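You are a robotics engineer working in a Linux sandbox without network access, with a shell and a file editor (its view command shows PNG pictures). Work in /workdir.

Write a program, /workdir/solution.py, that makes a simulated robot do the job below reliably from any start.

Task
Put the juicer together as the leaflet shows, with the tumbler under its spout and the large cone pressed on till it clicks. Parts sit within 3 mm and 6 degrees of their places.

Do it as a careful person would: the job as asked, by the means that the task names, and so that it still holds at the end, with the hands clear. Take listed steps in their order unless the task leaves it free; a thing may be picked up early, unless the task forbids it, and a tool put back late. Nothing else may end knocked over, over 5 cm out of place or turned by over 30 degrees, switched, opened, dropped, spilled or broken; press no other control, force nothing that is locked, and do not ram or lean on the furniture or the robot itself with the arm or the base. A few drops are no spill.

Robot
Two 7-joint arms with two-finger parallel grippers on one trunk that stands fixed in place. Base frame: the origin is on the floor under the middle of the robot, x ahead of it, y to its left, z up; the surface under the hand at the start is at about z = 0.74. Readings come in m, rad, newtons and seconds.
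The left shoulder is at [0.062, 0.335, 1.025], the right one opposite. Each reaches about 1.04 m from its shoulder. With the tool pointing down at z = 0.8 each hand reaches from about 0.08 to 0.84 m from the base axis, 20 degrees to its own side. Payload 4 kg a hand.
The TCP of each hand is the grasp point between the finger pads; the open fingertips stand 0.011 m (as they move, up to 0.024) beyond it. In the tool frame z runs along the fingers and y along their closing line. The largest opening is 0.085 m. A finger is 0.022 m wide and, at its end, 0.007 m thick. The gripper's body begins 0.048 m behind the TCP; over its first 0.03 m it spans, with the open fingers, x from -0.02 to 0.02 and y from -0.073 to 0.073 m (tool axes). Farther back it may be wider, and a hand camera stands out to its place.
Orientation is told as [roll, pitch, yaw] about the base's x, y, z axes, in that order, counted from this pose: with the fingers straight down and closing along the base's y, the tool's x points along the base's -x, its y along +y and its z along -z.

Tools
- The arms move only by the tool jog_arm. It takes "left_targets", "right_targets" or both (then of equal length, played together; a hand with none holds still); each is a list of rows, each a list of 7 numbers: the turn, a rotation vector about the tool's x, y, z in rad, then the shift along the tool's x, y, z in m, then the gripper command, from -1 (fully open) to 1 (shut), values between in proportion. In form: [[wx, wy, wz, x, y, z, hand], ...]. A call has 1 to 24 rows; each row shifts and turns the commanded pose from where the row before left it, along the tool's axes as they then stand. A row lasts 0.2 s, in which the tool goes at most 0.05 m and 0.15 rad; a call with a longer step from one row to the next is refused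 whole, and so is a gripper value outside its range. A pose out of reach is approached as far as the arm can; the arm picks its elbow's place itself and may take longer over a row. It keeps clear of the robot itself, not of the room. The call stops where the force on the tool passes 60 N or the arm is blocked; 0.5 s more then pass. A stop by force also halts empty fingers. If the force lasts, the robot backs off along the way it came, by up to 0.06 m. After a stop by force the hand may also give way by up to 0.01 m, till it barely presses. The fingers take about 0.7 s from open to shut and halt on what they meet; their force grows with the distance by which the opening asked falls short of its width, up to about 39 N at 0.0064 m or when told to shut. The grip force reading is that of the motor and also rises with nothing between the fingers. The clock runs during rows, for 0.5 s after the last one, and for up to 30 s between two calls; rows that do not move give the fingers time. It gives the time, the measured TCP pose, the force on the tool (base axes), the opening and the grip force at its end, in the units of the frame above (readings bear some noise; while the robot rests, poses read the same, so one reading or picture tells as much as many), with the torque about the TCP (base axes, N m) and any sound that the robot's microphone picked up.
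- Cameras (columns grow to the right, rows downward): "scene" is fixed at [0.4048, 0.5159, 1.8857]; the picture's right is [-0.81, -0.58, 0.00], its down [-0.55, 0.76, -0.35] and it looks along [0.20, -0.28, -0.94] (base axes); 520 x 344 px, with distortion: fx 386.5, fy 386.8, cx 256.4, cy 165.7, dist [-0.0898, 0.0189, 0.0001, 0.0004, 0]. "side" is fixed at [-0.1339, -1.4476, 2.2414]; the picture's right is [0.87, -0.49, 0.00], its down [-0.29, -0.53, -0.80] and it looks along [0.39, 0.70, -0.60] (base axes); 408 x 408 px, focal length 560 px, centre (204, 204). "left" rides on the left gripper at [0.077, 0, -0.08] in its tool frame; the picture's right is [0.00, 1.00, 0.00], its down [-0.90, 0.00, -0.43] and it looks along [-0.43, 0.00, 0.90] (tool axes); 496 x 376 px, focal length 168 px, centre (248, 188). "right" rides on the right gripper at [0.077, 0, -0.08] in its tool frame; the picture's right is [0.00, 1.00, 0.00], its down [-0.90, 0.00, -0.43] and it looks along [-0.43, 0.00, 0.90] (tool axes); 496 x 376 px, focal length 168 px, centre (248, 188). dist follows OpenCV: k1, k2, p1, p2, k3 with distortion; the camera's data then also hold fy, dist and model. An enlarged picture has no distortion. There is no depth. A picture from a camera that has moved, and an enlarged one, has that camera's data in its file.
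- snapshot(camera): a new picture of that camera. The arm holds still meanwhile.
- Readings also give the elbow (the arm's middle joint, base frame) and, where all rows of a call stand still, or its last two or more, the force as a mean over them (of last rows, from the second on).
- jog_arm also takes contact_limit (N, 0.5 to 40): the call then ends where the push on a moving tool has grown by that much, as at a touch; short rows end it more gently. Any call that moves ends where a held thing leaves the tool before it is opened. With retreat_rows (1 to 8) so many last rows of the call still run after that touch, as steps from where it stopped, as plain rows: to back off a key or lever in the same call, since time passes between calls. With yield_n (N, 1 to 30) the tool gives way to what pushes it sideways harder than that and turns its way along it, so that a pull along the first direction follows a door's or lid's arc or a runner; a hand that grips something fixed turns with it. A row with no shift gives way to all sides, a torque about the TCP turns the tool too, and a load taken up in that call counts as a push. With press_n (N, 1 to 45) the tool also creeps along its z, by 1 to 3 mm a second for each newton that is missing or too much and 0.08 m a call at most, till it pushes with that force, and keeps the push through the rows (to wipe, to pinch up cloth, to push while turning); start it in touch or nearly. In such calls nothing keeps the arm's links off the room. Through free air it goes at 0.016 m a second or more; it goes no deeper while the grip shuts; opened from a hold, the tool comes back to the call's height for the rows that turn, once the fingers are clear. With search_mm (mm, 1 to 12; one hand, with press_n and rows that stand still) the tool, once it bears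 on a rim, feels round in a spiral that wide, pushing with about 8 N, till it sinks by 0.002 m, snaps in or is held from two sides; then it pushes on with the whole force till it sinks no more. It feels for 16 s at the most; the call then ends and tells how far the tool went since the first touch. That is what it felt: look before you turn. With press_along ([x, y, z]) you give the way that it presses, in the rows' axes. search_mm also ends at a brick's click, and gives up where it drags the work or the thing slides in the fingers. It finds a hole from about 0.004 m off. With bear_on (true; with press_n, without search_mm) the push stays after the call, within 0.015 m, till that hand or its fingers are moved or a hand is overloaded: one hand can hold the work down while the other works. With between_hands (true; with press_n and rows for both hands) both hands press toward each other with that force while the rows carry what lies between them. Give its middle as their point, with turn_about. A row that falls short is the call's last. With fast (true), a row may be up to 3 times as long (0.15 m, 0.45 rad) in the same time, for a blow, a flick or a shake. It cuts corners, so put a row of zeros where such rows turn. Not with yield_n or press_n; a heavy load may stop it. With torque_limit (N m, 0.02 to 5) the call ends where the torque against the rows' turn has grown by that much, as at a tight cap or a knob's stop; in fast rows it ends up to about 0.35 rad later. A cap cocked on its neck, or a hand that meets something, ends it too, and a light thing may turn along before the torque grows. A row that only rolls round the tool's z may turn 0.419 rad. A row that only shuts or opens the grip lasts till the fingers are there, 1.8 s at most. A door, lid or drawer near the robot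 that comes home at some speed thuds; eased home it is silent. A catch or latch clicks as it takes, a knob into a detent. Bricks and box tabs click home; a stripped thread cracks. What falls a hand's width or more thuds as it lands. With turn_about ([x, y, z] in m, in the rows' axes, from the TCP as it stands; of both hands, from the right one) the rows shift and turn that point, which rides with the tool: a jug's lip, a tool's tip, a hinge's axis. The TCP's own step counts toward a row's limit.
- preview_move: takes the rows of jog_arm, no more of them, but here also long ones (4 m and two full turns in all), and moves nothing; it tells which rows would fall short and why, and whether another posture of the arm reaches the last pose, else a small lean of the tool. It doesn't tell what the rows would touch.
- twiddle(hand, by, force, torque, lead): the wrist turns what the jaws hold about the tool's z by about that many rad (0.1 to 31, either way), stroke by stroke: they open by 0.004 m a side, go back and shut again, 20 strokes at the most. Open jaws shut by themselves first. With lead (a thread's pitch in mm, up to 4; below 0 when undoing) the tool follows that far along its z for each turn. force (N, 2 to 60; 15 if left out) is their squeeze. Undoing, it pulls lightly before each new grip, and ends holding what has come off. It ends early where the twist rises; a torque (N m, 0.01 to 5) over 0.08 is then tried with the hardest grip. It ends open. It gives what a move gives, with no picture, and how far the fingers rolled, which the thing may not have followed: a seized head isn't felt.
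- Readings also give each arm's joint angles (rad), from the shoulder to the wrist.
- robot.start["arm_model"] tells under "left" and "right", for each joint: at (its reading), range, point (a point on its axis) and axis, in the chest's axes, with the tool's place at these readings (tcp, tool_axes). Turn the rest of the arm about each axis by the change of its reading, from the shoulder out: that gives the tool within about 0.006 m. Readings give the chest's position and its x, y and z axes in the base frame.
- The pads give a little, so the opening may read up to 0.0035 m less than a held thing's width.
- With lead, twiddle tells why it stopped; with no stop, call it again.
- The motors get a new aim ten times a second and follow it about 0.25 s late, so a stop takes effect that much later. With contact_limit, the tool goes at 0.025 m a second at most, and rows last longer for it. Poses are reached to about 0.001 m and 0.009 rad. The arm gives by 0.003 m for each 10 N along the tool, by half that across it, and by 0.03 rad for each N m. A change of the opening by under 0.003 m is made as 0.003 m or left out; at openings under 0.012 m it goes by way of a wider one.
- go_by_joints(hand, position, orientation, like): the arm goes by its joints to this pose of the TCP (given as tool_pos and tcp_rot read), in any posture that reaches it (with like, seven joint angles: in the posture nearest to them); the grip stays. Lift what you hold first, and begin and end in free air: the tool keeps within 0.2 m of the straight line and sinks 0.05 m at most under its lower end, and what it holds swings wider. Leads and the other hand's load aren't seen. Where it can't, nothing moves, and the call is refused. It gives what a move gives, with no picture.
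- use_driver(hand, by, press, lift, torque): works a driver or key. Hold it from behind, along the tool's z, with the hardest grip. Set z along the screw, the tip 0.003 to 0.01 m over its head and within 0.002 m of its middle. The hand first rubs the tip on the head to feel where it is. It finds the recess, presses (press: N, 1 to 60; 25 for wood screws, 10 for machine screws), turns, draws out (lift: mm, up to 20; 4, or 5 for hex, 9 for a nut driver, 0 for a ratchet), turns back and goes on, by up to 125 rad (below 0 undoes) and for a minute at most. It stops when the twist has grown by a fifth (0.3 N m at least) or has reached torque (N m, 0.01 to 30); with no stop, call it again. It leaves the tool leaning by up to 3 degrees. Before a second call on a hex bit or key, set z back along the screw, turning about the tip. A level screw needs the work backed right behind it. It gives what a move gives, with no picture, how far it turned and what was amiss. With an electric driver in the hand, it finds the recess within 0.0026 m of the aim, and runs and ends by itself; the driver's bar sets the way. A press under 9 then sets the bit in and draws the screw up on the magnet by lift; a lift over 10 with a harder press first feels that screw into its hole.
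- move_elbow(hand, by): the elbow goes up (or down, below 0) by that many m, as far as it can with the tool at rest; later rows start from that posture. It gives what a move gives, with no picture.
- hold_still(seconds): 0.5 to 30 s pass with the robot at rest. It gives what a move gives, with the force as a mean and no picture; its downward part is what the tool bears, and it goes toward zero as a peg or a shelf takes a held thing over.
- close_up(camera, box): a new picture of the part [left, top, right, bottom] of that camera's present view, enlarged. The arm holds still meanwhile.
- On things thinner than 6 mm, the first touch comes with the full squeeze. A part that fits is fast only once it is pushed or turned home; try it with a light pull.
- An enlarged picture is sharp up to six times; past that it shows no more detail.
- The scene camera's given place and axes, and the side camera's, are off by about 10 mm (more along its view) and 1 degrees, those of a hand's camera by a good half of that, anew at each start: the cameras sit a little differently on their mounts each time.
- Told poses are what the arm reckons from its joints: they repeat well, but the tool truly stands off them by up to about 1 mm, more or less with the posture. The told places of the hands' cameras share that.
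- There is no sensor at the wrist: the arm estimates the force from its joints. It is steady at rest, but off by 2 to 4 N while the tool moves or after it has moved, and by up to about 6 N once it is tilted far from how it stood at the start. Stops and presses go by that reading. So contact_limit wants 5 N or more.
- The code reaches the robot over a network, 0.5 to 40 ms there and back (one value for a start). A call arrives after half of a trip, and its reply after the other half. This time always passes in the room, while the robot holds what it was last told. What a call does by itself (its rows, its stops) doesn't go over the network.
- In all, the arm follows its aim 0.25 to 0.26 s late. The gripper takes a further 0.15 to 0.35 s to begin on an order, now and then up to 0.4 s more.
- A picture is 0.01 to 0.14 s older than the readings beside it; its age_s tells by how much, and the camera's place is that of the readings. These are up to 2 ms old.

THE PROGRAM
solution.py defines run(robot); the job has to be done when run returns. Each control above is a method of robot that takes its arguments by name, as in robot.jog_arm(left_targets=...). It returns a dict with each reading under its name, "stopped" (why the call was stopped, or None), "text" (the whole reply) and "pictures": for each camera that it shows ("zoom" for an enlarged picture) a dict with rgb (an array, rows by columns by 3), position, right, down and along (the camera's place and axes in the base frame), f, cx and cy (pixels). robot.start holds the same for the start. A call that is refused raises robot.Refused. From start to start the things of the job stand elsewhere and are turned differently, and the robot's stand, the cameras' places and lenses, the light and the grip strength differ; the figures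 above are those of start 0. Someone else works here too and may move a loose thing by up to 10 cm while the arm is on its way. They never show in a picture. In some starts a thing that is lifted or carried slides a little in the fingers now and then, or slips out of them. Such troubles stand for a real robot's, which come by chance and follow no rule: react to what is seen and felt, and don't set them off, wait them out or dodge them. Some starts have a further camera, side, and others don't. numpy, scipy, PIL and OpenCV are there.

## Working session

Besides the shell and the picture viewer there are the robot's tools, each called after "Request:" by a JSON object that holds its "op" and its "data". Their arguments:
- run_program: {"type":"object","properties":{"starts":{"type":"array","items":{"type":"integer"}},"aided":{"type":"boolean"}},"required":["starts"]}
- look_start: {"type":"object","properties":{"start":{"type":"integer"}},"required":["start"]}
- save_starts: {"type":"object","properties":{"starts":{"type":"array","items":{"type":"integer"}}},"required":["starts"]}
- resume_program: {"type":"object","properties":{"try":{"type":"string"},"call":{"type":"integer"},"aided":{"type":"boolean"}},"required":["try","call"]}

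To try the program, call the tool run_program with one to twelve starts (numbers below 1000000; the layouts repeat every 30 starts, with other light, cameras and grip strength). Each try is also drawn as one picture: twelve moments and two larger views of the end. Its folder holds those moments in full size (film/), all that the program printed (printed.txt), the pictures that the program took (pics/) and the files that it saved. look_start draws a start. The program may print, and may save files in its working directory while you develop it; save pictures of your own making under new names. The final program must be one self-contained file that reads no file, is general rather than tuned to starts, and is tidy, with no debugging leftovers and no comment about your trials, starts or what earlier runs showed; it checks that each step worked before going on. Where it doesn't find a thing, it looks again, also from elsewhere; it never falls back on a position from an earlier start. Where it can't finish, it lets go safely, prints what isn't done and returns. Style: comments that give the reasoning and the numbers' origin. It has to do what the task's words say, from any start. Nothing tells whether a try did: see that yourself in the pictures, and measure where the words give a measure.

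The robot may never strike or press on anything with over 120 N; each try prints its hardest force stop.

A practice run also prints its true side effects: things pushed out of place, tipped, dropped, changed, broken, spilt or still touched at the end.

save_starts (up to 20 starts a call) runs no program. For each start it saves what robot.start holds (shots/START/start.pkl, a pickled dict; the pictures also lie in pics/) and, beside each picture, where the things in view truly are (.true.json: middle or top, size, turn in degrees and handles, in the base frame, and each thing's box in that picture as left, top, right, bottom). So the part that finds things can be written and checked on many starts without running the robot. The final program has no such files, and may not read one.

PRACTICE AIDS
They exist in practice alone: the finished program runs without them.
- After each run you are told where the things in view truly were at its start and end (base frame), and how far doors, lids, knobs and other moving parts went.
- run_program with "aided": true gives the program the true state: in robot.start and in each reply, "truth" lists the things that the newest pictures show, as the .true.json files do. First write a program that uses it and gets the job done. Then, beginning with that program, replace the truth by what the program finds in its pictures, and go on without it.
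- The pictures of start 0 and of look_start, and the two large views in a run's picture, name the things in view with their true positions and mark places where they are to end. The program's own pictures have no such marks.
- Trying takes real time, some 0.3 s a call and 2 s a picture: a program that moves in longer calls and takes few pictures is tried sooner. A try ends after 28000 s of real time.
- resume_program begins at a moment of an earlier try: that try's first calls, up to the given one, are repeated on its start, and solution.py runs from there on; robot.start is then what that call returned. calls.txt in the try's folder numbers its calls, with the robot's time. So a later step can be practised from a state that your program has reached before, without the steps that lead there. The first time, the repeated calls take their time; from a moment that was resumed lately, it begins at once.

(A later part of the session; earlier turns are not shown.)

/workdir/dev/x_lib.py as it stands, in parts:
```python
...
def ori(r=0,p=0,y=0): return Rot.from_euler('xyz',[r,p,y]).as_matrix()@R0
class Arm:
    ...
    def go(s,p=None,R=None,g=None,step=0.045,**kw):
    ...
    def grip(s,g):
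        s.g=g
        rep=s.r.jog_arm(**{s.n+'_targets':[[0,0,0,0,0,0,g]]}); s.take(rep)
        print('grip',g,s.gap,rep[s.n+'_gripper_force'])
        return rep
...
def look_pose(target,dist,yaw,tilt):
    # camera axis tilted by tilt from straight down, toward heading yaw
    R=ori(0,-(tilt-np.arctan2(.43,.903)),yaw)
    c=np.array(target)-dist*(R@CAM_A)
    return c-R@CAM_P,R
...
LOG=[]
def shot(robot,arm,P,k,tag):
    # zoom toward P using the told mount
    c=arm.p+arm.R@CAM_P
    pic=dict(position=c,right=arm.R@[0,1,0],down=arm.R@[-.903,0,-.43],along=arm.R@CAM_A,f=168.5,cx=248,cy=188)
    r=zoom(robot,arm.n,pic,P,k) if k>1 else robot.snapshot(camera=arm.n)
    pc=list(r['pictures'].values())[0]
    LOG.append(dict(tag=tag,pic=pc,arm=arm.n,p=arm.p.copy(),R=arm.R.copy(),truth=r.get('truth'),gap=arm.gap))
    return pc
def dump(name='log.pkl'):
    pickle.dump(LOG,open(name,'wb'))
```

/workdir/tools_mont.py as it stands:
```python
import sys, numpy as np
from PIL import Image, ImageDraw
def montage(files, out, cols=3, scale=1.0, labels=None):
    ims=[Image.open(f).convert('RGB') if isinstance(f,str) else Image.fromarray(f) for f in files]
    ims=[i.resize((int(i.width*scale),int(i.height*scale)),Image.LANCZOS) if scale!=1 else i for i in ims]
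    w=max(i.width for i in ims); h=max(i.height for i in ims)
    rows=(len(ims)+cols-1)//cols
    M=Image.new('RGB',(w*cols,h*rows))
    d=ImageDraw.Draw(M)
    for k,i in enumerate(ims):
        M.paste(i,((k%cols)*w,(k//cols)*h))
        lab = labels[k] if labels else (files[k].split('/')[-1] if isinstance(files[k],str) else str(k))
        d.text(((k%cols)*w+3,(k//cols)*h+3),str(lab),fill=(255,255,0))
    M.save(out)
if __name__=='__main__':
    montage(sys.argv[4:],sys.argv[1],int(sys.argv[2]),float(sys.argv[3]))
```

```bash
cd /workdir; cat runs/005_start3/printed.txt | cut -c1-220 | head -120; python tools_mont.py v/a.png 4 0.8 $(ls runs/005_start3/pics/*.png | tail -n +5)
```

```text
right go [ 0.4  -0.45  1.1 ] err [ 0.2  1.1 -0.1] [0. 0. 0.] f [ 0.  -0.5 -0.8] gap 0.0853
left go [0.4  0.45 1.1 ] err [-0.1  0.4 -0.6] [-0.001 -0.006 -0.002] f [-1.  -0.8 -0.6] gap 0.0853
left go [0.407 0.315 1.   ] err [-0.4 -0.2 -0.2] [0.005 0.005 0.001] f [-1.4  1.5 -0.5] gap 0.0853
left go [0.407  0.315  0.8256] err [ 0.  -1.3  0.8] [-0.003  0.003  0.003] f [-1.6  0.9  1.1] gap 0.0853
left go [0.407  0.315  0.7656] err [ 0.3  0.  -0.2] [-0.001 -0.001  0.001] f [-1.1 -0.6  1.3] gap 0.0853
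grip 1.0 0.0411 43.3
left go [0.407  0.315  0.7756] err [0.2 0.2 0.4] [-0.001 -0.001  0.001] f [-0.9 -0.6 -1.6] gap 0.0411
left go [0.407 0.315 1.1  ] err [ 0.6 -1.   0.2] [ 0.002 -0.002 -0.008] f [-1.  -0.7 -2.2] gap 0.0411
[{'name': 'small cone', 'centre': [0.408, 0.315, 1.099], 'size': [0.042, 0.042, 0.048], 'yaw': 86.0, 'tilt': 0, 'foot_top_z': [1.075, 1.123]}]
left go [0.45 0.2  1.15] err [0.3 0.6 0.1] [0.001 0.006 0.002] f [-1.2  0.9  0.2] gap 0.0411
left go [0.45 0.1  1.15] err [ 0.5 -0.1 -0.1] [-0.003 -0.007  0.005] f [ 0.7  1.7 -1.7] gap 0.0411
right go [ 0.4202 -0.0666  1.1521] err [ 0.  -0.2  1. ] [0.001 0.002 0.001] f [ 2.4 -0.9 -0.9] gap 0.0853
right go [0.4202 0.0089 1.2697] err [ 0.1 -1.6 -1. ] [-0.001 -0.003  0.002] f [ 0.  -1.1 -0.5] gap 0.0853
right go [ 0.4  -0.45  1.1 ] err [-0.9  1.7  0.3] [-0.    -0.004  0.001] f [ 0.3 -1.2 -0.2] gap 0.0853
left go [0.45 0.2  1.15] err [-0.3  0.   0.4] [0.001 0.003 0.002] f [-0.5 -0.2 -0.8] gap 0.0411
left go [0.407 0.315 1.   ] err [ 0.5 -0.2 -0.8] [-0.001 -0.001 -0.009] f [-1.  -0.8  0.9] gap 0.0411
left go [0.407  0.315  0.7856] err [-0.7  0.1 -0. ] [ 0.001  0.001 -0.001] f [ 0.3 -0.3  1.2] gap 0.0411
left go [0.407  0.315  0.7656] err [0.5 0.6 0.2] [ 0.001  0.001 -0.003] f [-1.1  0.6  2.4] gap 0.0411
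grip -1.0 0.0853 0.1
left go [0.407 0.315 1.   ] err [ 0.  -0.2  0.5] [ 0.001 -0.005 -0.004] f [-0.9  0.3 -0.5] gap 0.0853
left go [0.7011 0.2798 1.    ] err [-0.3  0.7 -0.7] [-0.001  0.004 -0.003] f [-0.6 -1.5 -1.2] gap 0.0551
left go [0.7011 0.2798 0.836 ] err [-0.1  0.3  1. ] [-0.     0.003  0.006] f [ 0.3 -1.3 -0.3] gap 0.0551
left go [0.7011 0.2798 0.776 ] err [ 0.3  0.4 -0.8] [-0.     0.003 -0.002] f [0.  1.4 0.8] gap 0.0551
grip 1.0 0.0304 42.9
left go [0.7011 0.2798 0.786 ] err [-0.  -0.5 -0.8] [ 0.    -0.007 -0.002] f [ 0.  -0.5 -3.4] gap 0.0304
STOP stopped in row 4 (left hand): the held thing left the tool; the commanded pose is now the measured one
left go [0.7011 0.2798 1.1   ] err [   0.5   -0.9 -165.8] [-0.001 -0.004 -0.002] f [0.6 0.6 0.3] gap 0.0
[{'name': 'juice bowl', 'centre': [0.702, 0.305, 0.764], 'size': [0.136, 0.168, 0.048], 'yaw': -86.0, 'tilt': 0, 'foot_top_z': [0.74, 0.788]}]
left go [0.45 0.2  1.15] err [1.3 0.2 0.1] [-0.     0.006  0.004] f [-1.5 -0.9 -0.9] gap 0.0
left go [0.45 0.1  1.15] err [-0.8 -0.4  0.1] [ 0.004 -0.002 -0.003] f [-0.2  1.1 -1.1] gap 0.0
right go [ 0.4187 -0.0681  1.1516] err [-0.9 -0.7 -0.4] [-0.003  0.002 -0.004] f [2.8 0.4 0.3] gap 0.0853
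right go [0.4187 0.0074 1.2692] err [-1.6 -0.4  0.1] [ 0.002 -0.004  0.005] f [1.3 0.5 0. ] gap 0.0853
right go [ 0.4  -0.45  1.1 ] err [0.1 0.4 0.7] [ 0.002  0.006 -0.002] f [-0.2 -0.6  0.1] gap 0.0853
left go [0.45 0.2  1.15] err [ 0.4  0.2 -0.7] [-0.002 -0.001  0.002] f [-1.3 -2.1 -0.3] gap 0.0
left go [0.7011 0.2798 1.    ] err [-0.7 -1.1  0.6] [-0.002  0.002 -0.002] f [-1.9 -0.6 -0.2] gap 0.0
left go [0.7011 0.2798 0.796 ] err [0.5 0.2 0.7] [-0.001 -0.001 -0.002] f [ 0.   0.8 -0.3] gap 0.0
left go [0.7011 0.2798 0.776 ] err [ 0.1  0.  -0.1] [-0.001 -0.001 -0.002] f [-0.4  0.3 -0.1] gap 0.0
grip -0.2941176470588234 0.0551 0.0
left go [0.7011 0.2798 1.    ] err [ 1.  -0.5 -0.7] [0.003 0.001 0.003] f [ 0.7 -1.1 -0.3] gap 0.0551
left go [0.683 0.463 1.   ] err [-0.1  0.2  0.7] [ 0.004 -0.001  0.   ] f [-1.   0.4 -0.1] gap 0.0551
left go [0.683  0.463  0.8866] err [-0.2 -1.2  0.1] [-0.003 -0.    -0.001] f [-1.2  1.5  1.4] gap 0.0551
left go [0.683  0.463  0.8266] err [ 0.1  1.1 -0. ] [-0.001  0.001 -0.001] f [-1.6  0.7  1.5] gap 0.0551
grip 1.0 0.0239 42.9
left go [0.683  0.463  0.8366] err [ 0.4 -0.3  0.2] [-0.001  0.001 -0.001] f [-0.9  1.3 -0.2] gap 0.0239
left go [0.683 0.463 1.1  ] err [ -1.1  -1.3 -15.6] [ 0.001 -0.001 -0.001] f [-2.4  1.  -2.1] gap 0.0239
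[{'name': 'dust cover', 'centre': [0.683, 0.462, 1.038], 'size': [0.136, 0.136, 0.08], 'yaw': -92.0, 'tilt': 0, 'foot_top_z': [0.997, 1.078]}]
left go [0.45 0.2  1.15] err [ 0.1 -0.2 -2.5] [0.004 0.    0.002] f [-0.3  0.8  0. ] gap 0.0239
left go [0.45 0.1  1.15] err [ 0.  -0.8  1.2] [0.001 0.    0.004] f [ 0.8  1.2 -0.6] gap 0.0239
right go [ 0.4196 -0.0691  1.1526] err [-0.6 -0.3 -1. ] [-0.004 -0.005  0.002] f [2.2 0.8 1.3] gap 0.0853
right go [0.4196 0.0064 1.2702] err [ 0.  -1.3  0.6] [ 0.003  0.009 -0.   ] f [2.2 0.5 0.5] gap 0.0853
right go [ 0.4  -0.45  1.1 ] err [ 0.  -0.3 -0.9] [ 0.002 -0.001 -0.002] f [ 0.5 -0.7  0.3] gap 0.0853
left go [0.45 0.2  1.15] err [ 0.6  0.6 -0.8] [-0.002 -0.001 -0.009] f [-0.7 -0.5 -0.5] gap 0.0239
left go [0.683 0.463 1.   ] err [-0.4  0.7 -0.2] [0.001 0.001 0.   ] f [ 0.4 -0.1 -1.6] gap 0.0239
left go [0.683  0.463  0.8466] err [-1.   0.3 -0.5] [-0.     0.003 -0.   ] f [ 1.5 -0.2 -0.1] gap 0.0239
left go [0.683  0.463  0.8266] err [ 0.3 -0.6  0.8] [0. 0. 0.] f [0.8 0.2 0.6] gap 0.0239
grip -0.2941176470588234 0.0556 0.1
left go [0.683 0.463 1.   ] err [-0.5  0.1 -0.6] [ 0.001 -0.005 -0.001] f [0.2 1.4 0.3] gap 0.0556
left go [0.4  0.45 1.1 ] err [-0.4 -0.6 -0.3] [ 0.005 -0.     0.009] f [ 0.6  1.7 -0.9] gap 0.0556
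right go [ 0.645 -0.248  1.   ] err [0.8 0.5 3. ] [-0.    -0.006 -0.003] f [ 1.  -1.   0.4] gap 0.0853
right go [ 0.645  -0.248   0.8227] err [ 0.8  0.1 -1.3] [-0.003  0.     0.004] f [ 0.3 -1.4  0.7] gap 0.0853
right go [ 0.645  -0.248   0.7627] err [-0.1  0.3  0.5] [ 0.     0.    -0.001] f [ 0.1 -0.8  1. ] gap 0.0853
grip 1.0 0.0577 42.0
right go [ 0.645  -0.248   0.7727] err [ 0.3 -0.4 -0.5] [ 0.     0.    -0.001] f [-0.4 -1.3 -0.7] gap 0.0577
right go [ 0.645 -0.248  1.1  ] err [-0.7  0.7  1.4] [0.002 0.001 0.001] f [ 0.2 -1.4 -1.2] gap 0.0577
[{'name': 'large cone', 'centre': [0.645, -0.248, 1.11], 'size': [0.058, 0.055, 0.062], 'yaw': 86.0, 'tilt': 0, 'foot_top_z': [1.079, 1.141]}]
right go [ 0.45 -0.2   1.15] err [ 1.1  0.1 -0.3] [-0.003 -0.004  0.   ] f [-1.5 -0.1 -1.1] gap 0.0577
right go [ 0.45 -0.1   1.15] err [-0.2 -1.1 -0.7] [ 0.004  0.004 -0.   ] f [ 0.6  0.4 -1.7] gap 0.0577
left go [0.4193 0.0626 1.1526] err [-1.8  0.5  3.4] [-0.003  0.002 -0.003] f [1.5 2.6 0. ] gap 0.0556
left go [ 0.4193 -0.0129  1.2702] err [ 0.6  0.9 -0.5] [-0.001  0.    -0.002] f [-1.7  0.1  0.7] gap 0.0556
left go [0.4  0.45 1.1 ] err [-0.7 -2.  -0.4] [-0.003  0.001  0.001] f [-2.6 -0.5  0.8] gap 0.0556
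right go [ 0.45 -0.2   1.15] err [-0.2 -0.4  1. ] [-0.005 -0.002 -0.004] f [-0.5 -0.9 -0.7] gap 0.0577
right go [ 0.645 -0.248  1.   ] err [-0.2  1.3 -2.2] [0.    0.    0.003] f [-0.7 -0.3  0.1] gap 0.0577
right go [ 0.645  -0.248   0.7827] err [-0.8  0.8  1.3] [ 0.001 -0.001  0.003] f [ 0.1 -1.9  0.7] gap 0.0577
right go [ 0.645  -0.248   0.7627] err [ 0.   0.2 -0.2] [0.001 0.001 0.003] f [-0.9 -1.4  0.2] gap 0.0577
grip -1.0 0.0853 0.0
right go [ 0.645 -0.248  1.   ] err [-0.1  0.   1.1] [0.    0.003 0.004] f [-0.4 -1.1 -0.1] gap 0.0853
right go [ 0.491 -0.056  1.   ] err [ 0.6  0.6 -1.3] [-0.009 -0.004 -0.005] f [ 0.7 -1.5 -0.1] gap 0.0403
right go [ 0.491  -0.056   0.8728] err [ 0.   1.2 -0.5] [0.002 0.001 0.005] f [-0.3 -1.3  0.1] gap 0.0403
right go [ 0.491  -0.056   0.8128] err [ 0.  -0.3  0.2] [ 0.002  0.002 -0.004] f [-0.1 -0.4 -0.4] gap 0.0403
grip 1.0 0.012 42.5
right go [ 0.491  -0.056   0.8228] err [0.6 0.2 0.3] [0.004 0.001 0.005] f [ 0.3 -0.3 -1.2] gap 0.012
STOP stopped in row 4 (right hand): the held thing left the tool; the commanded pose is now the measured one
right go [ 0.491 -0.056  1.1  ] err [   0.     0.7 -146.3] [ 0.003 -0.    -0.004] f [ 0.3 -0.4 -0.1] gap 0.0
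[{'name': 'drive shaft', 'centre': [0.493, -0.056, 0.777], 'size': [0.012, 0.014, 0.066], 'yaw': -85.0, 'tilt': 2, 'foot_top_z': [0.744, 0.81]}]
right go [ 0.45 -0.2   1.15] err [-0.1  0.  -0.2] [ 0.     0.    -0.002] f [-0.2 -1.2 -0.2] gap 0.0
right go [ 0.45 -0.1   1.15] err [-0.7  0.8  0.8] [-0.001 -0.     0.009] f [ 2.6 -1.7  0.7] gap 0.0
left go [0.4186 0.0693 1.1521] err [ 0.6  1.1 -0.2] [0.004 0.001 0.003] f [ 0.7  0.6 -3.1] gap 0.0556
left go [ 0.4186 -0.0062  1.2697] err [-1.2  1.   1.1] [-0.006  0.    -0.001] f [-0.2 -0.2 -0.1] gap 0.0556
left go [0.4  0.45 1.1 ] err [ 1.2  0.9 -0.2] [-0.002  0.002 -0.005] f [-0.4 -0.1  1.3] gap 0.0556
right go [ 0.45 -0.2   1.15] err [ 0.  -1.1 -0.2] [ 0.009  0.    -0.007] f [-0.5 -1.7 -0.3] gap 0.0
right go [ 0.491 -0.056  1.   ] err [-0.1  0.1 -2.7] [-0.009  0.008  0.005] f [-0.1 -0.7  0.3] gap 0.0
right go [ 0.491  -0.056   0.8328] err [ 0.9 -0.8  1.6] [ 0.002 -0.007 -0.003] f [-1.2 -2.  -0.8] gap 0.0
STOP stopped in row 2 (right hand): the force on the tool changed by as much as was asked; the commanded pose now lies on the row's line, as far along as the tool got
right go [ 0.491  -0.056   0.8128] err [ 1.9  0.  20.8] [ 0.002 -0.007 -0.003] f [-0.9 -1.7 -0.5] gap 0.0
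grip 0.05882352941176472 0.04 0.2
right go [ 0.491 -0.056  1.   ] err [ 0.7  0.6 -1.4] [-0.007  0.001 -0.004] f [-0.9 -1.7  0.3] gap 0.04
right go [ 0.7418 -0.1326  1.    ] err [-34.3  10.5   0.1] [ 0.008 -0.007  0.044] f [-1.4 -1.3  0.4] gap 0.0247
right go [ 0.7418 -0.1326  0.8527] err [-1.  -0.4 -1. ] [-0.001  0.004  0.002] f [ 0.2 -1.6  0.4] gap 0.0247
right go [ 0.7418 -0.1326  0.7927] err [0.1 0.5 0.3] [-0.001  0.004  0.002] f [-0.1 -1.7 -0.8] gap 0.0247
grip 1.0 0.0036 39.0
right go [ 0.7418 -0.1326  0.8027] err [-0.4  0.  -1.2] [-0.001 -0.006 -0.007] f [-0.9 -1.1 -2.1] gap 0.0036
right go [ 0.7418 -0.1326  1.1   ] err [  -2.2   -0.7 -180.6] [ 0.001 -0.005  0.004] f [ 0.1 -0.8 -0.2] gap 0.0036
[{'name': 'pulp strainer', 'centre': [0.799, -0.115, 0.886], 'size': [0.138, 0.138, 0.04], 'yaw': -112.0, 'tilt': 0, 'foot_top_z': [0.866, 0.907]}]
right go [ 0.45 -0.2   1.15] err [ 0.8  0.2 -0.8] [-0.002  0.001 -0.006] f [ 0.1 -1.6 -1.2] gap 0.0036
right go [ 0.45 -0.1   1.15] err [-0.4  1.2  0.7] [ 0.006 -0.004  0.007] f [ 1.2 -0.4 -1.4] gap 0.0036
left go [0.419  0.0697 1.1522] err [ 0.2 -1.5 -0.1] [ 0.003 -0.007 -0.002] f [ 0.9  0.2 -0.7] gap 0.0556
left go [ 0.419  -0.0058  1.2698] err [0.2 0.7 0.7] [-0.004  0.002  0.004] f [-0.3 -1.   0.3] gap 0.0556
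left go [0.4  0.45 1.1 ] err [ 1.  -0.5  0.8] [ 0.002  0.001 -0.003] f [-1.3  1.4 -0.3] gap 0.0556
right go [ 0.45 -0.2   1.15] err [-0.9 -1.4 -0.1] [-0.001  0.003  0.   ] f [ 0.1 -1.  -0.4] gap 0.0036
right go [ 0.7418 -0.1326  1.    ] err [-37.9 -10.1  18.3] [-0.003 -0.005  0.082] f [ 0.  -1.8 -1.8] gap 0.0036
right go [ 0.7418 -0.1326  0.8127] err [0.1 0.1 0.4] [ 0.003 -0.001 -0.001] f [ 0.1 -1.1 -0.1] gap 0.0031
right go [ 0.7418 -0.1326  0.7927] err [0.4 1.2 0.8] [ 0.001 -0.002 -0.001] f [-1.1 -0.2  1.1] gap 0.0031
grip 0.4117647058823529 0.0247 0.1
right go [ 0.7418 -0.1326  1.    ] err [ -1.5  -0.4 -83.3] [ 0.001 -0.005 -0.001] f [-0.4 -1.4  0.3] gap 0.0247
```

View /workdir/v/a.png

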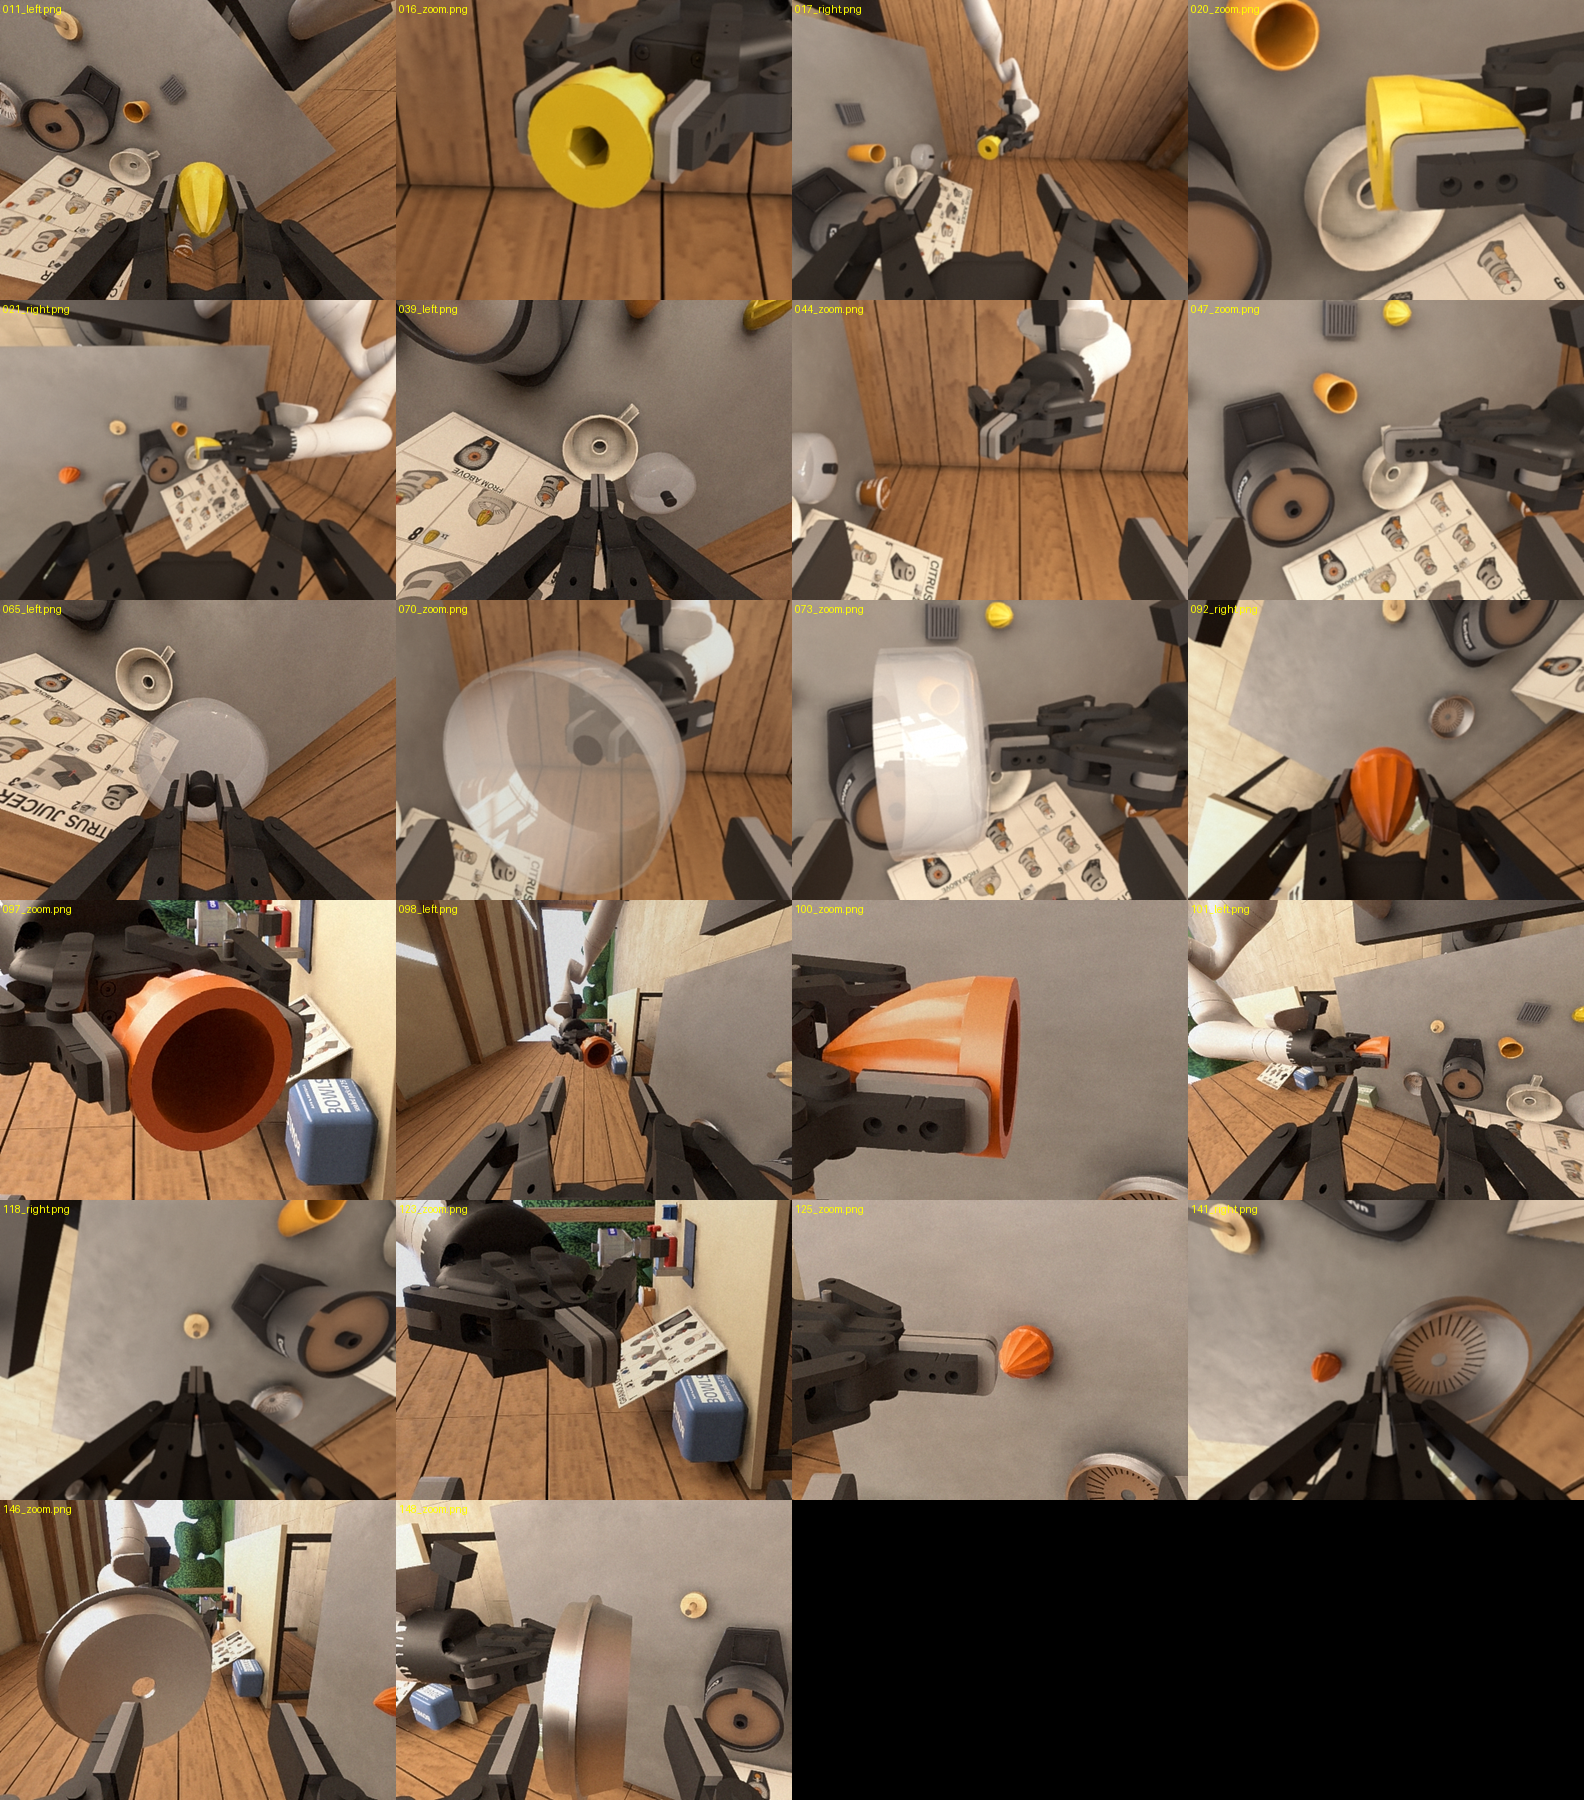

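```bash
cd /workdir; cat > dev/x4.py <<'EOF'
def run(robot):
    L=Arm(robot,'left'); Rr=Arm(robot,'right')
    T={t['name']:t for t in robot.start['truth']}
    def box(A,b,tag):
        r=robot.close_up(camera=A.n,box=b)
        LOG.append(dict(tag=tag,pic=r['pictures']['zoom'],arm=A.n,p=A.p.copy(),R=A.R.copy(),truth=r.get('truth'),gap=A.gap))
    b=np.array(T['drip block']['centre'])+[0,0,.008]
    for A,B,sg in ((L,Rr,1),(Rr,L,-1)):
        B.go([0.35,-sg*0.55,1.1],ori(0,0,-sg*0.5))
        A.go([0.35,sg*0.3,1.0],ori(0,0,sg*0.5))
        A.go([0.33,sg*0.3,0.88],ori(0,0,sg*2.0))
        box(A,[130,222,366,376],'fingers'); box(A,[130,222,220,312],'f0'); box(A,[276,222,366,312],'f1')
        A.grip(1.0); box(A,[200,205,296,295],'shut'); A.grip(-1.0)
        A.go([0.35,sg*0.25,0.97])
        h=np.arctan2(b[1]-sg*.335,b[0]-.06)
        for yaw,tilt,d,off in [(2.0,.45,.25,0),(3.1,.1,.25,0.3),(4.2,.45,.25,-.3),(3.6,.2,.35,.6),(2.6,.5,.33,-.6),(1.2,.5,.24,0.4),(0.5,.7,.28,0)]:
            p,R=look_pose(b,d,h+sg*yaw,tilt)
            p=p+R@[0,1,0]*off*d*0.5
            A.go(p,R); shot(robot,A,b,5,'block')
        A.go([0.35,sg*0.3,1.05],ori(0,0,sg*0.5))
    dump()
EOF
cat dev/x_lib.py dev/x4.py > solution.py
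```

```text
(no output)
```

Request:
{"op": "run_program", "data": {"starts": [3,1,5], "aided": true}}

```text
start 3: the program ran to its end; ended at 59 s after 50 calls; force stops 0; side effects: none; picture: runs/006_start3/film.png
truly, at the start (base frame, m): juicer base middle [0.637, 0.072, 0.8], turned -84.0 degrees; drip block middle [0.412, 0.211, 0.748], turned -5.0 degrees; amber tumbler middle [0.522, 0.183, 0.774], turned -80.0 degrees; drive shaft middle [0.491, -0.056, 0.777], turned -85.0 degrees; juice bowl middle [0.686, 0.285, 0.764], turned -109.0 degrees; pulp strainer middle [0.802, -0.114, 0.76], turned -113.0 degrees; small cone middle [0.407, 0.315, 0.764], turned 86.0 degrees; dust cover middle [0.683, 0.463, 0.78], turned -92.0 degrees; large cone middle [0.645, -0.248, 0.771], turned 86.0 degrees; shaft stand middle [0.491, -0.056, 0.749], turned -85.0 degrees
truly, at the end (base frame, m): juicer base middle [0.637, 0.072, 0.8], turned -84.0 degrees; drip block middle [0.412, 0.211, 0.748], turned -5.0 degrees; amber tumbler middle [0.522, 0.183, 0.774], turned -80.0 degrees; drive shaft middle [0.491, -0.056, 0.777], turned -85.0 degrees; juice bowl middle [0.686, 0.285, 0.764], turned -109.0 degrees; pulp strainer middle [0.802, -0.114, 0.76], turned -113.0 degrees; small cone middle [0.407, 0.315, 0.764], turned 86.0 degrees; dust cover middle [0.683, 0.463, 0.78], turned -92.0 degrees; large cone middle [0.645, -0.248, 0.771], turned 86.0 degrees; shaft stand middle [0.491, -0.056, 0.749], turned -85.0 degrees
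2] [ 0.004 -0.     0.003] f [ 0.  -0.2  0.3] gap 0.0853
left go [0.35 0.3  1.  ] err [-0.2  0.  -0.1] [ 0.001 -0.003  0.003] f [ 0.2  0.6 -0.1] gap 0.0853
left go [0.33 0.3  0.88] err [-0.4  0.1  0.1] [ 0.002  0.005 -0.002] f [-1.   1.4  1.5] gap 0.0853
grip 1.0 0.0 34.5
grip -1.0 0.0853 0.2
left go [0.35 0.25 0.97] err [-0.6  0.2  0.1] [ 0.001 -0.004  0.001] f [-2.3  0.4 -0.8] gap 0.0853
left go [0.4148 0.1798 0.9016] err [-0.  -0.6 -0.5] [-0.001  0.003 -0.001] f [-2.2  0.4 -1.3] gap 0.0853
left go [0.379  0.1838 0.9035] err [0.4 0.5 1.5] [-0.004 -0.003  0.001] f [ 0.3 -0.8 -3.3] gap 0.0853
left go [0.4108 0.2598 0.9016] err [ 0.1  0.4 -1.4] [ 0.003  0.002 -0.001] f [ 0.2 -0.1  0.3] gap 0.0853
left go [0.4386 0.1084 1.0028] err [ 0.3 -1.1  0.6] [ 0.002  0.004 -0.002] f [-1.2  0.9 -1.2] gap 0.0853
left go [0.5373 0.2148 0.97  ] err [-0.4  0.8 -0.4] [-0.006 -0.003  0.001] f [-2.4 -2.   0.1] gap 0.0853
left go [0.3536 0.2167 0.8911] err [0.1 0.1 0.6] [ 0.007 -0.003 -0.002] f [ 0.6  0.  -0.2] gap 0.0853
left go [0.3274 0.1972 0.9123] err [ 0.3 -0.1 -0.8] [-0.003  0.002  0.002] f [-0.3  0.  -0.2] gap 0.0853
left go [0.35 0.3  1.05] err [-0.3 -0.7  0.6] [-0.004  0.    -0.006] f [-1.1  0.4 -0.3] gap 0.0853
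left go [0.35 0.55 1.1 ] err [-0.9 -0.4  1.5] [0.    0.    0.005] f [-0.4  0.6 -1.4] gap 0.0853
right go [ 0.35 -0.3   1.  ] err [-0.5 -0.6 -1. ] [-0.003 -0.001 -0.001] f [ 0.  -1.   0.1] gap 0.0853
right go [ 0.33 -0.3   0.88] err [ 1.2 -0.4  0.6] [ 0.001  0.002 -0.003] f [ 0.4 -0.2 -0.8] gap 0.0853
grip 1.0 0.0 34.3
grip -1.0 0.0853 0.1
right go [ 0.35 -0.25  0.97] err [-0.3 -0.2 -0.4] [-0.001 -0.002 -0.   ] f [ 0.7 -0.9  1.3] gap 0.0853
right go [0.3951 0.2374 0.9016] err [ 0.5  0.5 -0.5] [-0.003  0.005 -0.   ] f [ 0.7 -1.   0.7] gap 0.0853
right go [0.434  0.1743 0.9035] err [-0.2 -0.6  0.5] [ 0.006 -0.003 -0.004] f [ 0.1 -1.  -1.4] gap 0.0853
right go [0.4455 0.2465 0.9016] err [-0.9  0.3 -1.2] [-0.003  0.002  0.003] f [ 0.1 -0.7  0.3] gap 0.0853
right go [0.4781 0.1282 1.0028] err [-0.6 -0.3  0.6] [0.001 0.001 0.001] f [ 0.3 -0.7 -0.6] gap 0.0853
right go [0.3154 0.2909 0.97  ] err [0.7 0.4 0.6] [ 0.001 -0.004  0.001] f [ 0.8 -0.2 -1.2] gap 0.0853
right go [0.3886 0.2648 0.8911] err [ 0.1  0.1 -1. ] [-0.002 -0.002 -0.   ] f [-0.3 -0.8  0.1] gap 0.0853
right go [0.3367 0.1701 0.9123] err [-0.4 -1.1  0.3] [-0.     0.001 -0.004] f [ 0.5  0.3 -0.8] gap 0.0853
right go [ 0.35 -0.3   1.05] err [1.8 0.3 0.1] [ 0.003  0.006 -0.003] f [ 0.9 -0.2  0. ] gap 0.0853

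start 1: the program ran to its end; ended at 60 s after 50 calls; force stops 0; side effects: none; picture: runs/006_start1/film.png
truly, at the start (base frame, m): juicer base middle [0.677, -0.091, 0.8], turned -91.0 degrees; drip block middle [0.446, 0.046, 0.748], turned -11.0 degrees; amber tumbler middle [0.447, -0.048, 0.774], turned -117.0 degrees; drive shaft middle [0.497, -0.259, 0.777], turned -96.0 degrees; juice bowl middle [0.738, 0.116, 0.764], turned 73.0 degrees; pulp strainer middle [0.881, -0.283, 0.76], turned -82.0 degrees; small cone middle [0.475, 0.165, 0.764], turned 135.0 degrees; dust cover middle [0.611, 0.326, 0.78], turned 20.0 degrees; large cone middle [0.63, -0.37, 0.771], turned -132.0 degrees; shaft stand middle [0.497, -0.259, 0.749], turned -96.0 degrees
truly, at the end (base frame, m): juicer base middle [0.677, -0.091, 0.8], turned -91.0 degrees; drip block middle [0.446, 0.046, 0.748], turned -11.0 degrees; amber tumbler middle [0.447, -0.048, 0.774], turned -117.0 degrees; drive shaft middle [0.497, -0.259, 0.777], turned -96.0 degrees; juice bowl middle [0.738, 0.116, 0.764], turned 73.0 degrees; pulp strainer middle [0.881, -0.283, 0.76], turned -82.0 degrees; small cone middle [0.475, 0.165, 0.764], turned 135.0 degrees; dust cover middle [0.611, 0.326, 0.78], turned 20.0 degrees; large cone middle [0.63, -0.37, 0.771], turned -132.0 degrees; shaft stand middle [0.497, -0.259, 0.749], turned -96.0 degrees
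  0.   0.3] [-0.001 -0.002 -0.001] f [-2.5 -0.3 -1.4] gap 0.0853
left go [0.35 0.3  1.  ] err [-0.3  0.3 -0.1] [-0.003 -0.001  0.004] f [ 0.2 -0.8  0.6] gap 0.0853
left go [0.33 0.3  0.88] err [ 0.2 -0.3 -0.2] [ 0.001 -0.003 -0.001] f [ 0.4 -0.2  0.3] gap 0.0853
grip 1.0 0.0 32.4
grip -1.0 0.0848 0.0
left go [0.35 0.25 0.97] err [-0.5 -0.2  0.5] [0.002 0.002 0.   ] f [-1.1 -0.8 -2.4] gap 0.0848
left go [0.4394 0.0154 0.9016] err [0.2 1.1 0.5] [ 0.003 -0.001 -0.003] f [-1.1 -1.3 -0.9] gap 0.0848
left go [0.4064 0.0299 0.9035] err [ 0.8 -1.  -1.4] [-0.007  0.002  0.001] f [ 0.4 -0.1 -0.1] gap 0.0848
left go [0.4595 0.093  0.9016] err [-0.1 -0.2  0.5] [-0.001 -0.002  0.001] f [-1.3 -0.6  1.1] gap 0.0848
left go [ 0.4407 -0.0598  1.0028] err [-0.2 -0.3  0.2] [ 0.003 -0.    -0.002] f [-1.  -1.1 -0.9] gap 0.0848
left go [0.5667 0.0121 0.97  ] err [-0.6  0.6 -1.2] [-0.005 -0.001 -0.002] f [-2.8 -1.1 -0.1] gap 0.0848
left go [0.392  0.0689 0.8911] err [0.1 0.3 1.1] [0.002 0.003 0.001] f [ 0.3 -1.3  1.9] gap 0.0848
left go [0.3612 0.0582 0.9123] err [ 0.2 -0.9  0.4] [0.002 0.    0.001] f [ 0.4  0.4 -1.1] gap 0.0848
left go [0.35 0.3  1.05] err [ 0.2  0.8 -0.3] [-0.005 -0.006  0.004] f [ 0.5 -0.6 -2.3] gap 0.0848
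left go [0.35 0.55 1.1 ] err [ 1.2 -1.8  2. ] [ 0.005  0.005 -0.001] f [ 0.  -0.7  0.1] gap 0.0848
right go [ 0.35 -0.3   1.  ] err [-0.9  0.6  0.1] [-0.003 -0.001  0.001] f [-0.1 -0.8 -0.6] gap 0.0853
right go [ 0.33 -0.3   0.88] err [0.1 0.4 0.1] [0.007 0.004 0.004] f [-1.5 -0.7  0.7] gap 0.0853
grip 1.0 0.0 31.0
grip -1.0 0.0853 0.1
right go [ 0.35 -0.25  0.97] err [-0.2 -0.7 -0.3] [-0.003 -0.001 -0.001] f [-1.9  0.7 -0.9] gap 0.0853
right go [0.4353 0.0754 0.9016] err [ 1.5 -0.2 -0.3] [ 0.002  0.003 -0.004] f [-1.4  0.2  0.7] gap 0.0853
right go [0.4594 0.0054 0.9035] err [0.3 0.7 0.8] [-0.002 -0.005 -0.001] f [-1.9  1.   0.1] gap 0.0853
right go [0.4864 0.0734 0.9016] err [-0.3 -0.3 -0.9] [-0.002  0.002 -0.002] f [-1.2 -1.  -0.8] gap 0.0853
right go [ 0.4925 -0.0492  1.0028] err [ 0.2 -0.6 -0.4] [0.002 0.001 0.005] f [-1.6 -2.2 -1.8] gap 0.0853
right go [0.3691 0.145  0.97  ] err [ 1.   0.4 -0. ] [-0.002 -0.002 -0.001] f [-0.7  0.2 -1.3] gap 0.0853
right go [0.4348 0.1036 0.8911] err [-0.9  1.1  0.2] [ 0.004 -0.     0.002] f [-0.8  0.2 -1. ] gap 0.0853
right go [0.3636 0.0224 0.9123] err [ 0.5 -0.2  0.4] [-0.001 -0.002 -0.007] f [ 0.2 -1.3 -0.4] gap 0.0853
right go [ 0.35 -0.3   1.05] err [1.5 0.4 0.3] [0.006 0.002 0.01 ] f [-0.6 -0.2  0.6] gap 0.0853

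start 5: the program ran to its end; ended at 61 s after 50 calls; force stops 0; side effects: none; picture: runs/006_start5/film.png
truly, at the start (base frame, m): juicer base middle [0.681, 0.086, 0.8], turned -76.0 degrees; drip block middle [0.463, 0.199, 0.748], turned -14.0 degrees; amber tumbler middle [0.411, 0.023, 0.774], turned 50.0 degrees; drive shaft middle [0.506, -0.15, 0.777], turned -66.0 degrees; juice bowl middle [0.603, 0.287, 0.764], turned -95.0 degrees; pulp strainer middle [0.724, -0.13, 0.76], turned -100.0 degrees; small cone middle [0.429, 0.333, 0.764], turned -4.0 degrees; dust cover middle [0.563, 0.459, 0.78], turned -74.0 degrees; large cone middle [0.538, -0.331, 0.771], turned 22.0 degrees; shaft stand middle [0.506, -0.15, 0.749], turned -66.0 degrees
truly, at the end (base frame, m): juicer base middle [0.681, 0.086, 0.8], turned -76.0 degrees; drip block middle [0.463, 0.199, 0.748], turned -14.0 degrees; amber tumbler middle [0.411, 0.023, 0.774], turned 50.0 degrees; drive shaft middle [0.506, -0.15, 0.777], turned -66.0 degrees; juice bowl middle [0.603, 0.287, 0.764], turned -95.0 degrees; pulp strainer middle [0.724, -0.13, 0.76], turned -100.0 degrees; small cone middle [0.429, 0.333, 0.764], turned -4.0 degrees; dust cover middle [0.563, 0.459, 0.78], turned -74.0 degrees; large cone middle [0.538, -0.331, 0.771], turned 22.0 degrees; shaft stand middle [0.506, -0.15, 0.749], turned -66.0 degrees
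.5  0.7] [ 0.004 -0.002  0.005] f [-1.   0.4  0.1] gap 0.0852
left go [0.35 0.3  1.  ] err [-0.7  0.5  0.2] [0.005 0.001 0.003] f [ 0.5 -0.1  0. ] gap 0.0852
left go [0.33 0.3  0.88] err [ 0.5 -0.6  0.1] [-0.002 -0.001  0.   ] f [-1.   0.9  0.6] gap 0.0852
grip 1.0 0.0 35.4
grip -1.0 0.0852 0.1
left go [0.35 0.25 0.97] err [-0.5 -0.1  0.3] [ 0.    -0.001  0.001] f [ 0.7 -0.1 -0.4] gap 0.0852
left go [0.4662 0.1679 0.9016] err [ 0.5 -0.5 -1.5] [-0.005  0.004 -0.001] f [-0.6 -0.2  0.9] gap 0.0852
left go [0.4304 0.1714 0.9035] err [-0.3  0.3  1.1] [0.001 0.003 0.   ] f [0.2 0.  0.4] gap 0.0852
left go [0.4612 0.2478 0.9016] err [ 0.5  0.3 -0.2] [-0.001 -0.005  0.002] f [-0.6 -0.9  0.5] gap 0.0852
left go [0.491  0.0968 1.0028] err [-0.4 -1.   0.5] [ 0.007 -0.001 -0.005] f [-0.4  0.9  0.7] gap 0.0852
left go [0.5882 0.2044 0.97  ] err [-0.9  1.  -1.5] [-0.011 -0.     0.002] f [-0.4  0.2 -0.2] gap 0.0852
left go [0.4045 0.2039 0.8911] err [0.5 0.1 0.7] [ 0.007  0.    -0.003] f [ 1.  -0.2  0.4] gap 0.0852
left go [0.3786 0.1841 0.9123] err [-0.1  0.2 -0.3] [-0.001  0.005  0.003] f [-0.1  0.6 -0.2] gap 0.0852
left go [0.35 0.3  1.05] err [-0.4  0.2 -0.3] [-0.009 -0.005 -0.004] f [ 0.5 -0.2 -1. ] gap 0.0852
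left go [0.35 0.55 1.1 ] err [-1.   0.2  1.4] [0.004 0.002 0.001] f [ 0.  -0.7  0. ] gap 0.0852
right go [ 0.35 -0.3   1.  ] err [ 0.1  0.1 -1. ] [-0.006  0.003 -0.006] f [-0.9 -1.3 -1.1] gap 0.0852
right go [ 0.33 -0.3   0.88] err [ 0.8 -1.1  0. ] [ 0.004 -0.004 -0.002] f [ 0.4 -0.2 -0.1] gap 0.0852
grip 1.0 0.0 35.3
grip -1.0 0.0852 0.0
right go [ 0.35 -0.25  0.97] err [0.9 0.9 0. ] [-0.    -0.001 -0.   ] f [-1.4 -0.5 -1.3] gap 0.0852
right go [0.4481 0.2266 0.9016] err [-2.   0.5 -2.4] [-0.     0.002  0.001] f [-0.7 -1.4 -0.2] gap 0.0852
right go [0.4822 0.1608 0.9035] err [ 0.8 -1.   1.1] [0.002 0.007 0.   ] f [-1.   0.5 -0.3] gap 0.0852
right go [0.499  0.232  0.9016] err [-1.5 -0.2 -1.1] [ 0.002 -0.008 -0.002] f [ 0.4 -1.2 -0.3] gap 0.0852
right go [0.5228 0.1116 1.0028] err [0.8 1.  1. ] [-0.006  0.001  0.011] f [ 0.2 -0.6 -0.7] gap 0.0852
right go [0.3726 0.2859 0.97  ] err [ 17.  -18.2   3.7] [ 0.031 -0.023 -0.111] f [ 1.5 -1.6  0.6] gap 0.0852
right go [0.4436 0.2544 0.8911] err [-0.4  0.6 -0.3] [0.003 0.003 0.002] f [-0.6 -0.9 -0.5] gap 0.0852
right go [0.3849 0.1637 0.9123] err [ 0.3 -0.3  0.3] [-0.005  0.     0.   ] f [-0.2  0.9 -0.4] gap 0.0852
right go [ 0.35 -0.3   1.05] err [-1.  -1.  -1.1] [ 0.006  0.004 -0.001] f [ 0.5  0.5 -0.1] gap 0.0852
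```

```bash
cd /workdir; python - <<'EOF'
from tools_mont import montage
import pickle
ims=[]
for s in (3,1,5):
    L=pickle.load(open(f'runs/006_start{s}/log.pkl','rb'))
    for a in ('left','right'):
        if s!=3 and a=='right': continue
        ims+=[e['pic']['rgb'] for e in L if e['arm']==a and e['tag'] in('fingers','f0','f1','shut')]
montage(ims,'v/a.png',4,0.9)
EOF
ls -la --time-style=full-iso runs/006*/ | head -40
```

```text
runs/006_start1/:
total 13432
drwxr-xr-x 4 agent agent     4096 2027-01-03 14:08:29.908203728 +0000 .
drwxr-xr-x 9 agent agent     4096 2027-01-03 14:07:12.208207217 +0000 ..
-rw-r--r-- 1 agent agent      905 1970-01-01 00:00:00.000000000 +0000 calls.txt
drwxr-xr-x 2 agent agent     4096 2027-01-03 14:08:29.900203728 +0000 film
-rw-r--r-- 1 agent agent  1368454 1970-01-01 00:00:00.000000000 +0000 film.png
-rw-r--r-- 1 agent agent 12352053 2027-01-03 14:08:23.056204036 +0000 log.pkl
drwxr-xr-x 2 agent agent     4096 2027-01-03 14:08:20.977990644 +0000 pics
-rw-r--r-- 1 agent agent     2538 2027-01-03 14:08:23.041494400 +0000 printed.txt
-rw-r--r-- 1 agent agent     3890 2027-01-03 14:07:10.227427036 +0000 solution.py

runs/006_start3/:
total 13476
drwxr-xr-x 4 agent agent     4096 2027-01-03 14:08:25.936203906 +0000 .
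drwxr-xr-x 9 agent agent     4096 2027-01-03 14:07:12.208207217 +0000 ..
-rw-r--r-- 1 agent agent      905 1970-01-01 00:00:00.000000000 +0000 calls.txt
drwxr-xr-x 2 agent agent     4096 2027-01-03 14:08:25.928203907 +0000 film
-rw-r--r-- 1 agent agent  1416472 1970-01-01 00:00:00.000000000 +0000 film.png
-rw-r--r-- 1 agent agent 12352871 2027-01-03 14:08:18.364204246 +0000 log.pkl
drwxr-xr-x 2 agent agent     4096 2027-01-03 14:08:15.692002399 +0000 pics
-rw-r--r-- 1 agent agent     2547 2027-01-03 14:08:18.332204248 +0000 printed.txt
-rw-r--r-- 1 agent agent     3890 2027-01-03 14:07:06.163782379 +0000 solution.py

runs/006_start5/:
total 13448
drwxr-xr-x 4 agent agent     4096 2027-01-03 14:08:31.208203670 +0000 .
drwxr-xr-x 9 agent agent     4096 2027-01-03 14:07:12.208207217 +0000 ..
-rw-r--r-- 1 agent agent      907 1970-01-01 00:00:00.000000000 +0000 calls.txt
drwxr-xr-x 2 agent agent     4096 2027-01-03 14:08:31.200203670 +0000 film
-rw-r--r-- 1 agent agent  1384542 1970-01-01 00:00:00.000000000 +0000 film.png
-rw-r--r-- 1 agent agent 12352192 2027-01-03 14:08:24.224203983 +0000 log.pkl
drwxr-xr-x 2 agent agent     4096 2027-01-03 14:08:21.404577561 +0000 pics
-rw-r--r-- 1 agent agent     2541 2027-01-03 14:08:24.216203984 +0000 printed.txt
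-rw-r--r-- 1 agent agent     3890 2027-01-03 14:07:12.212746532 +0000 solution.py
```

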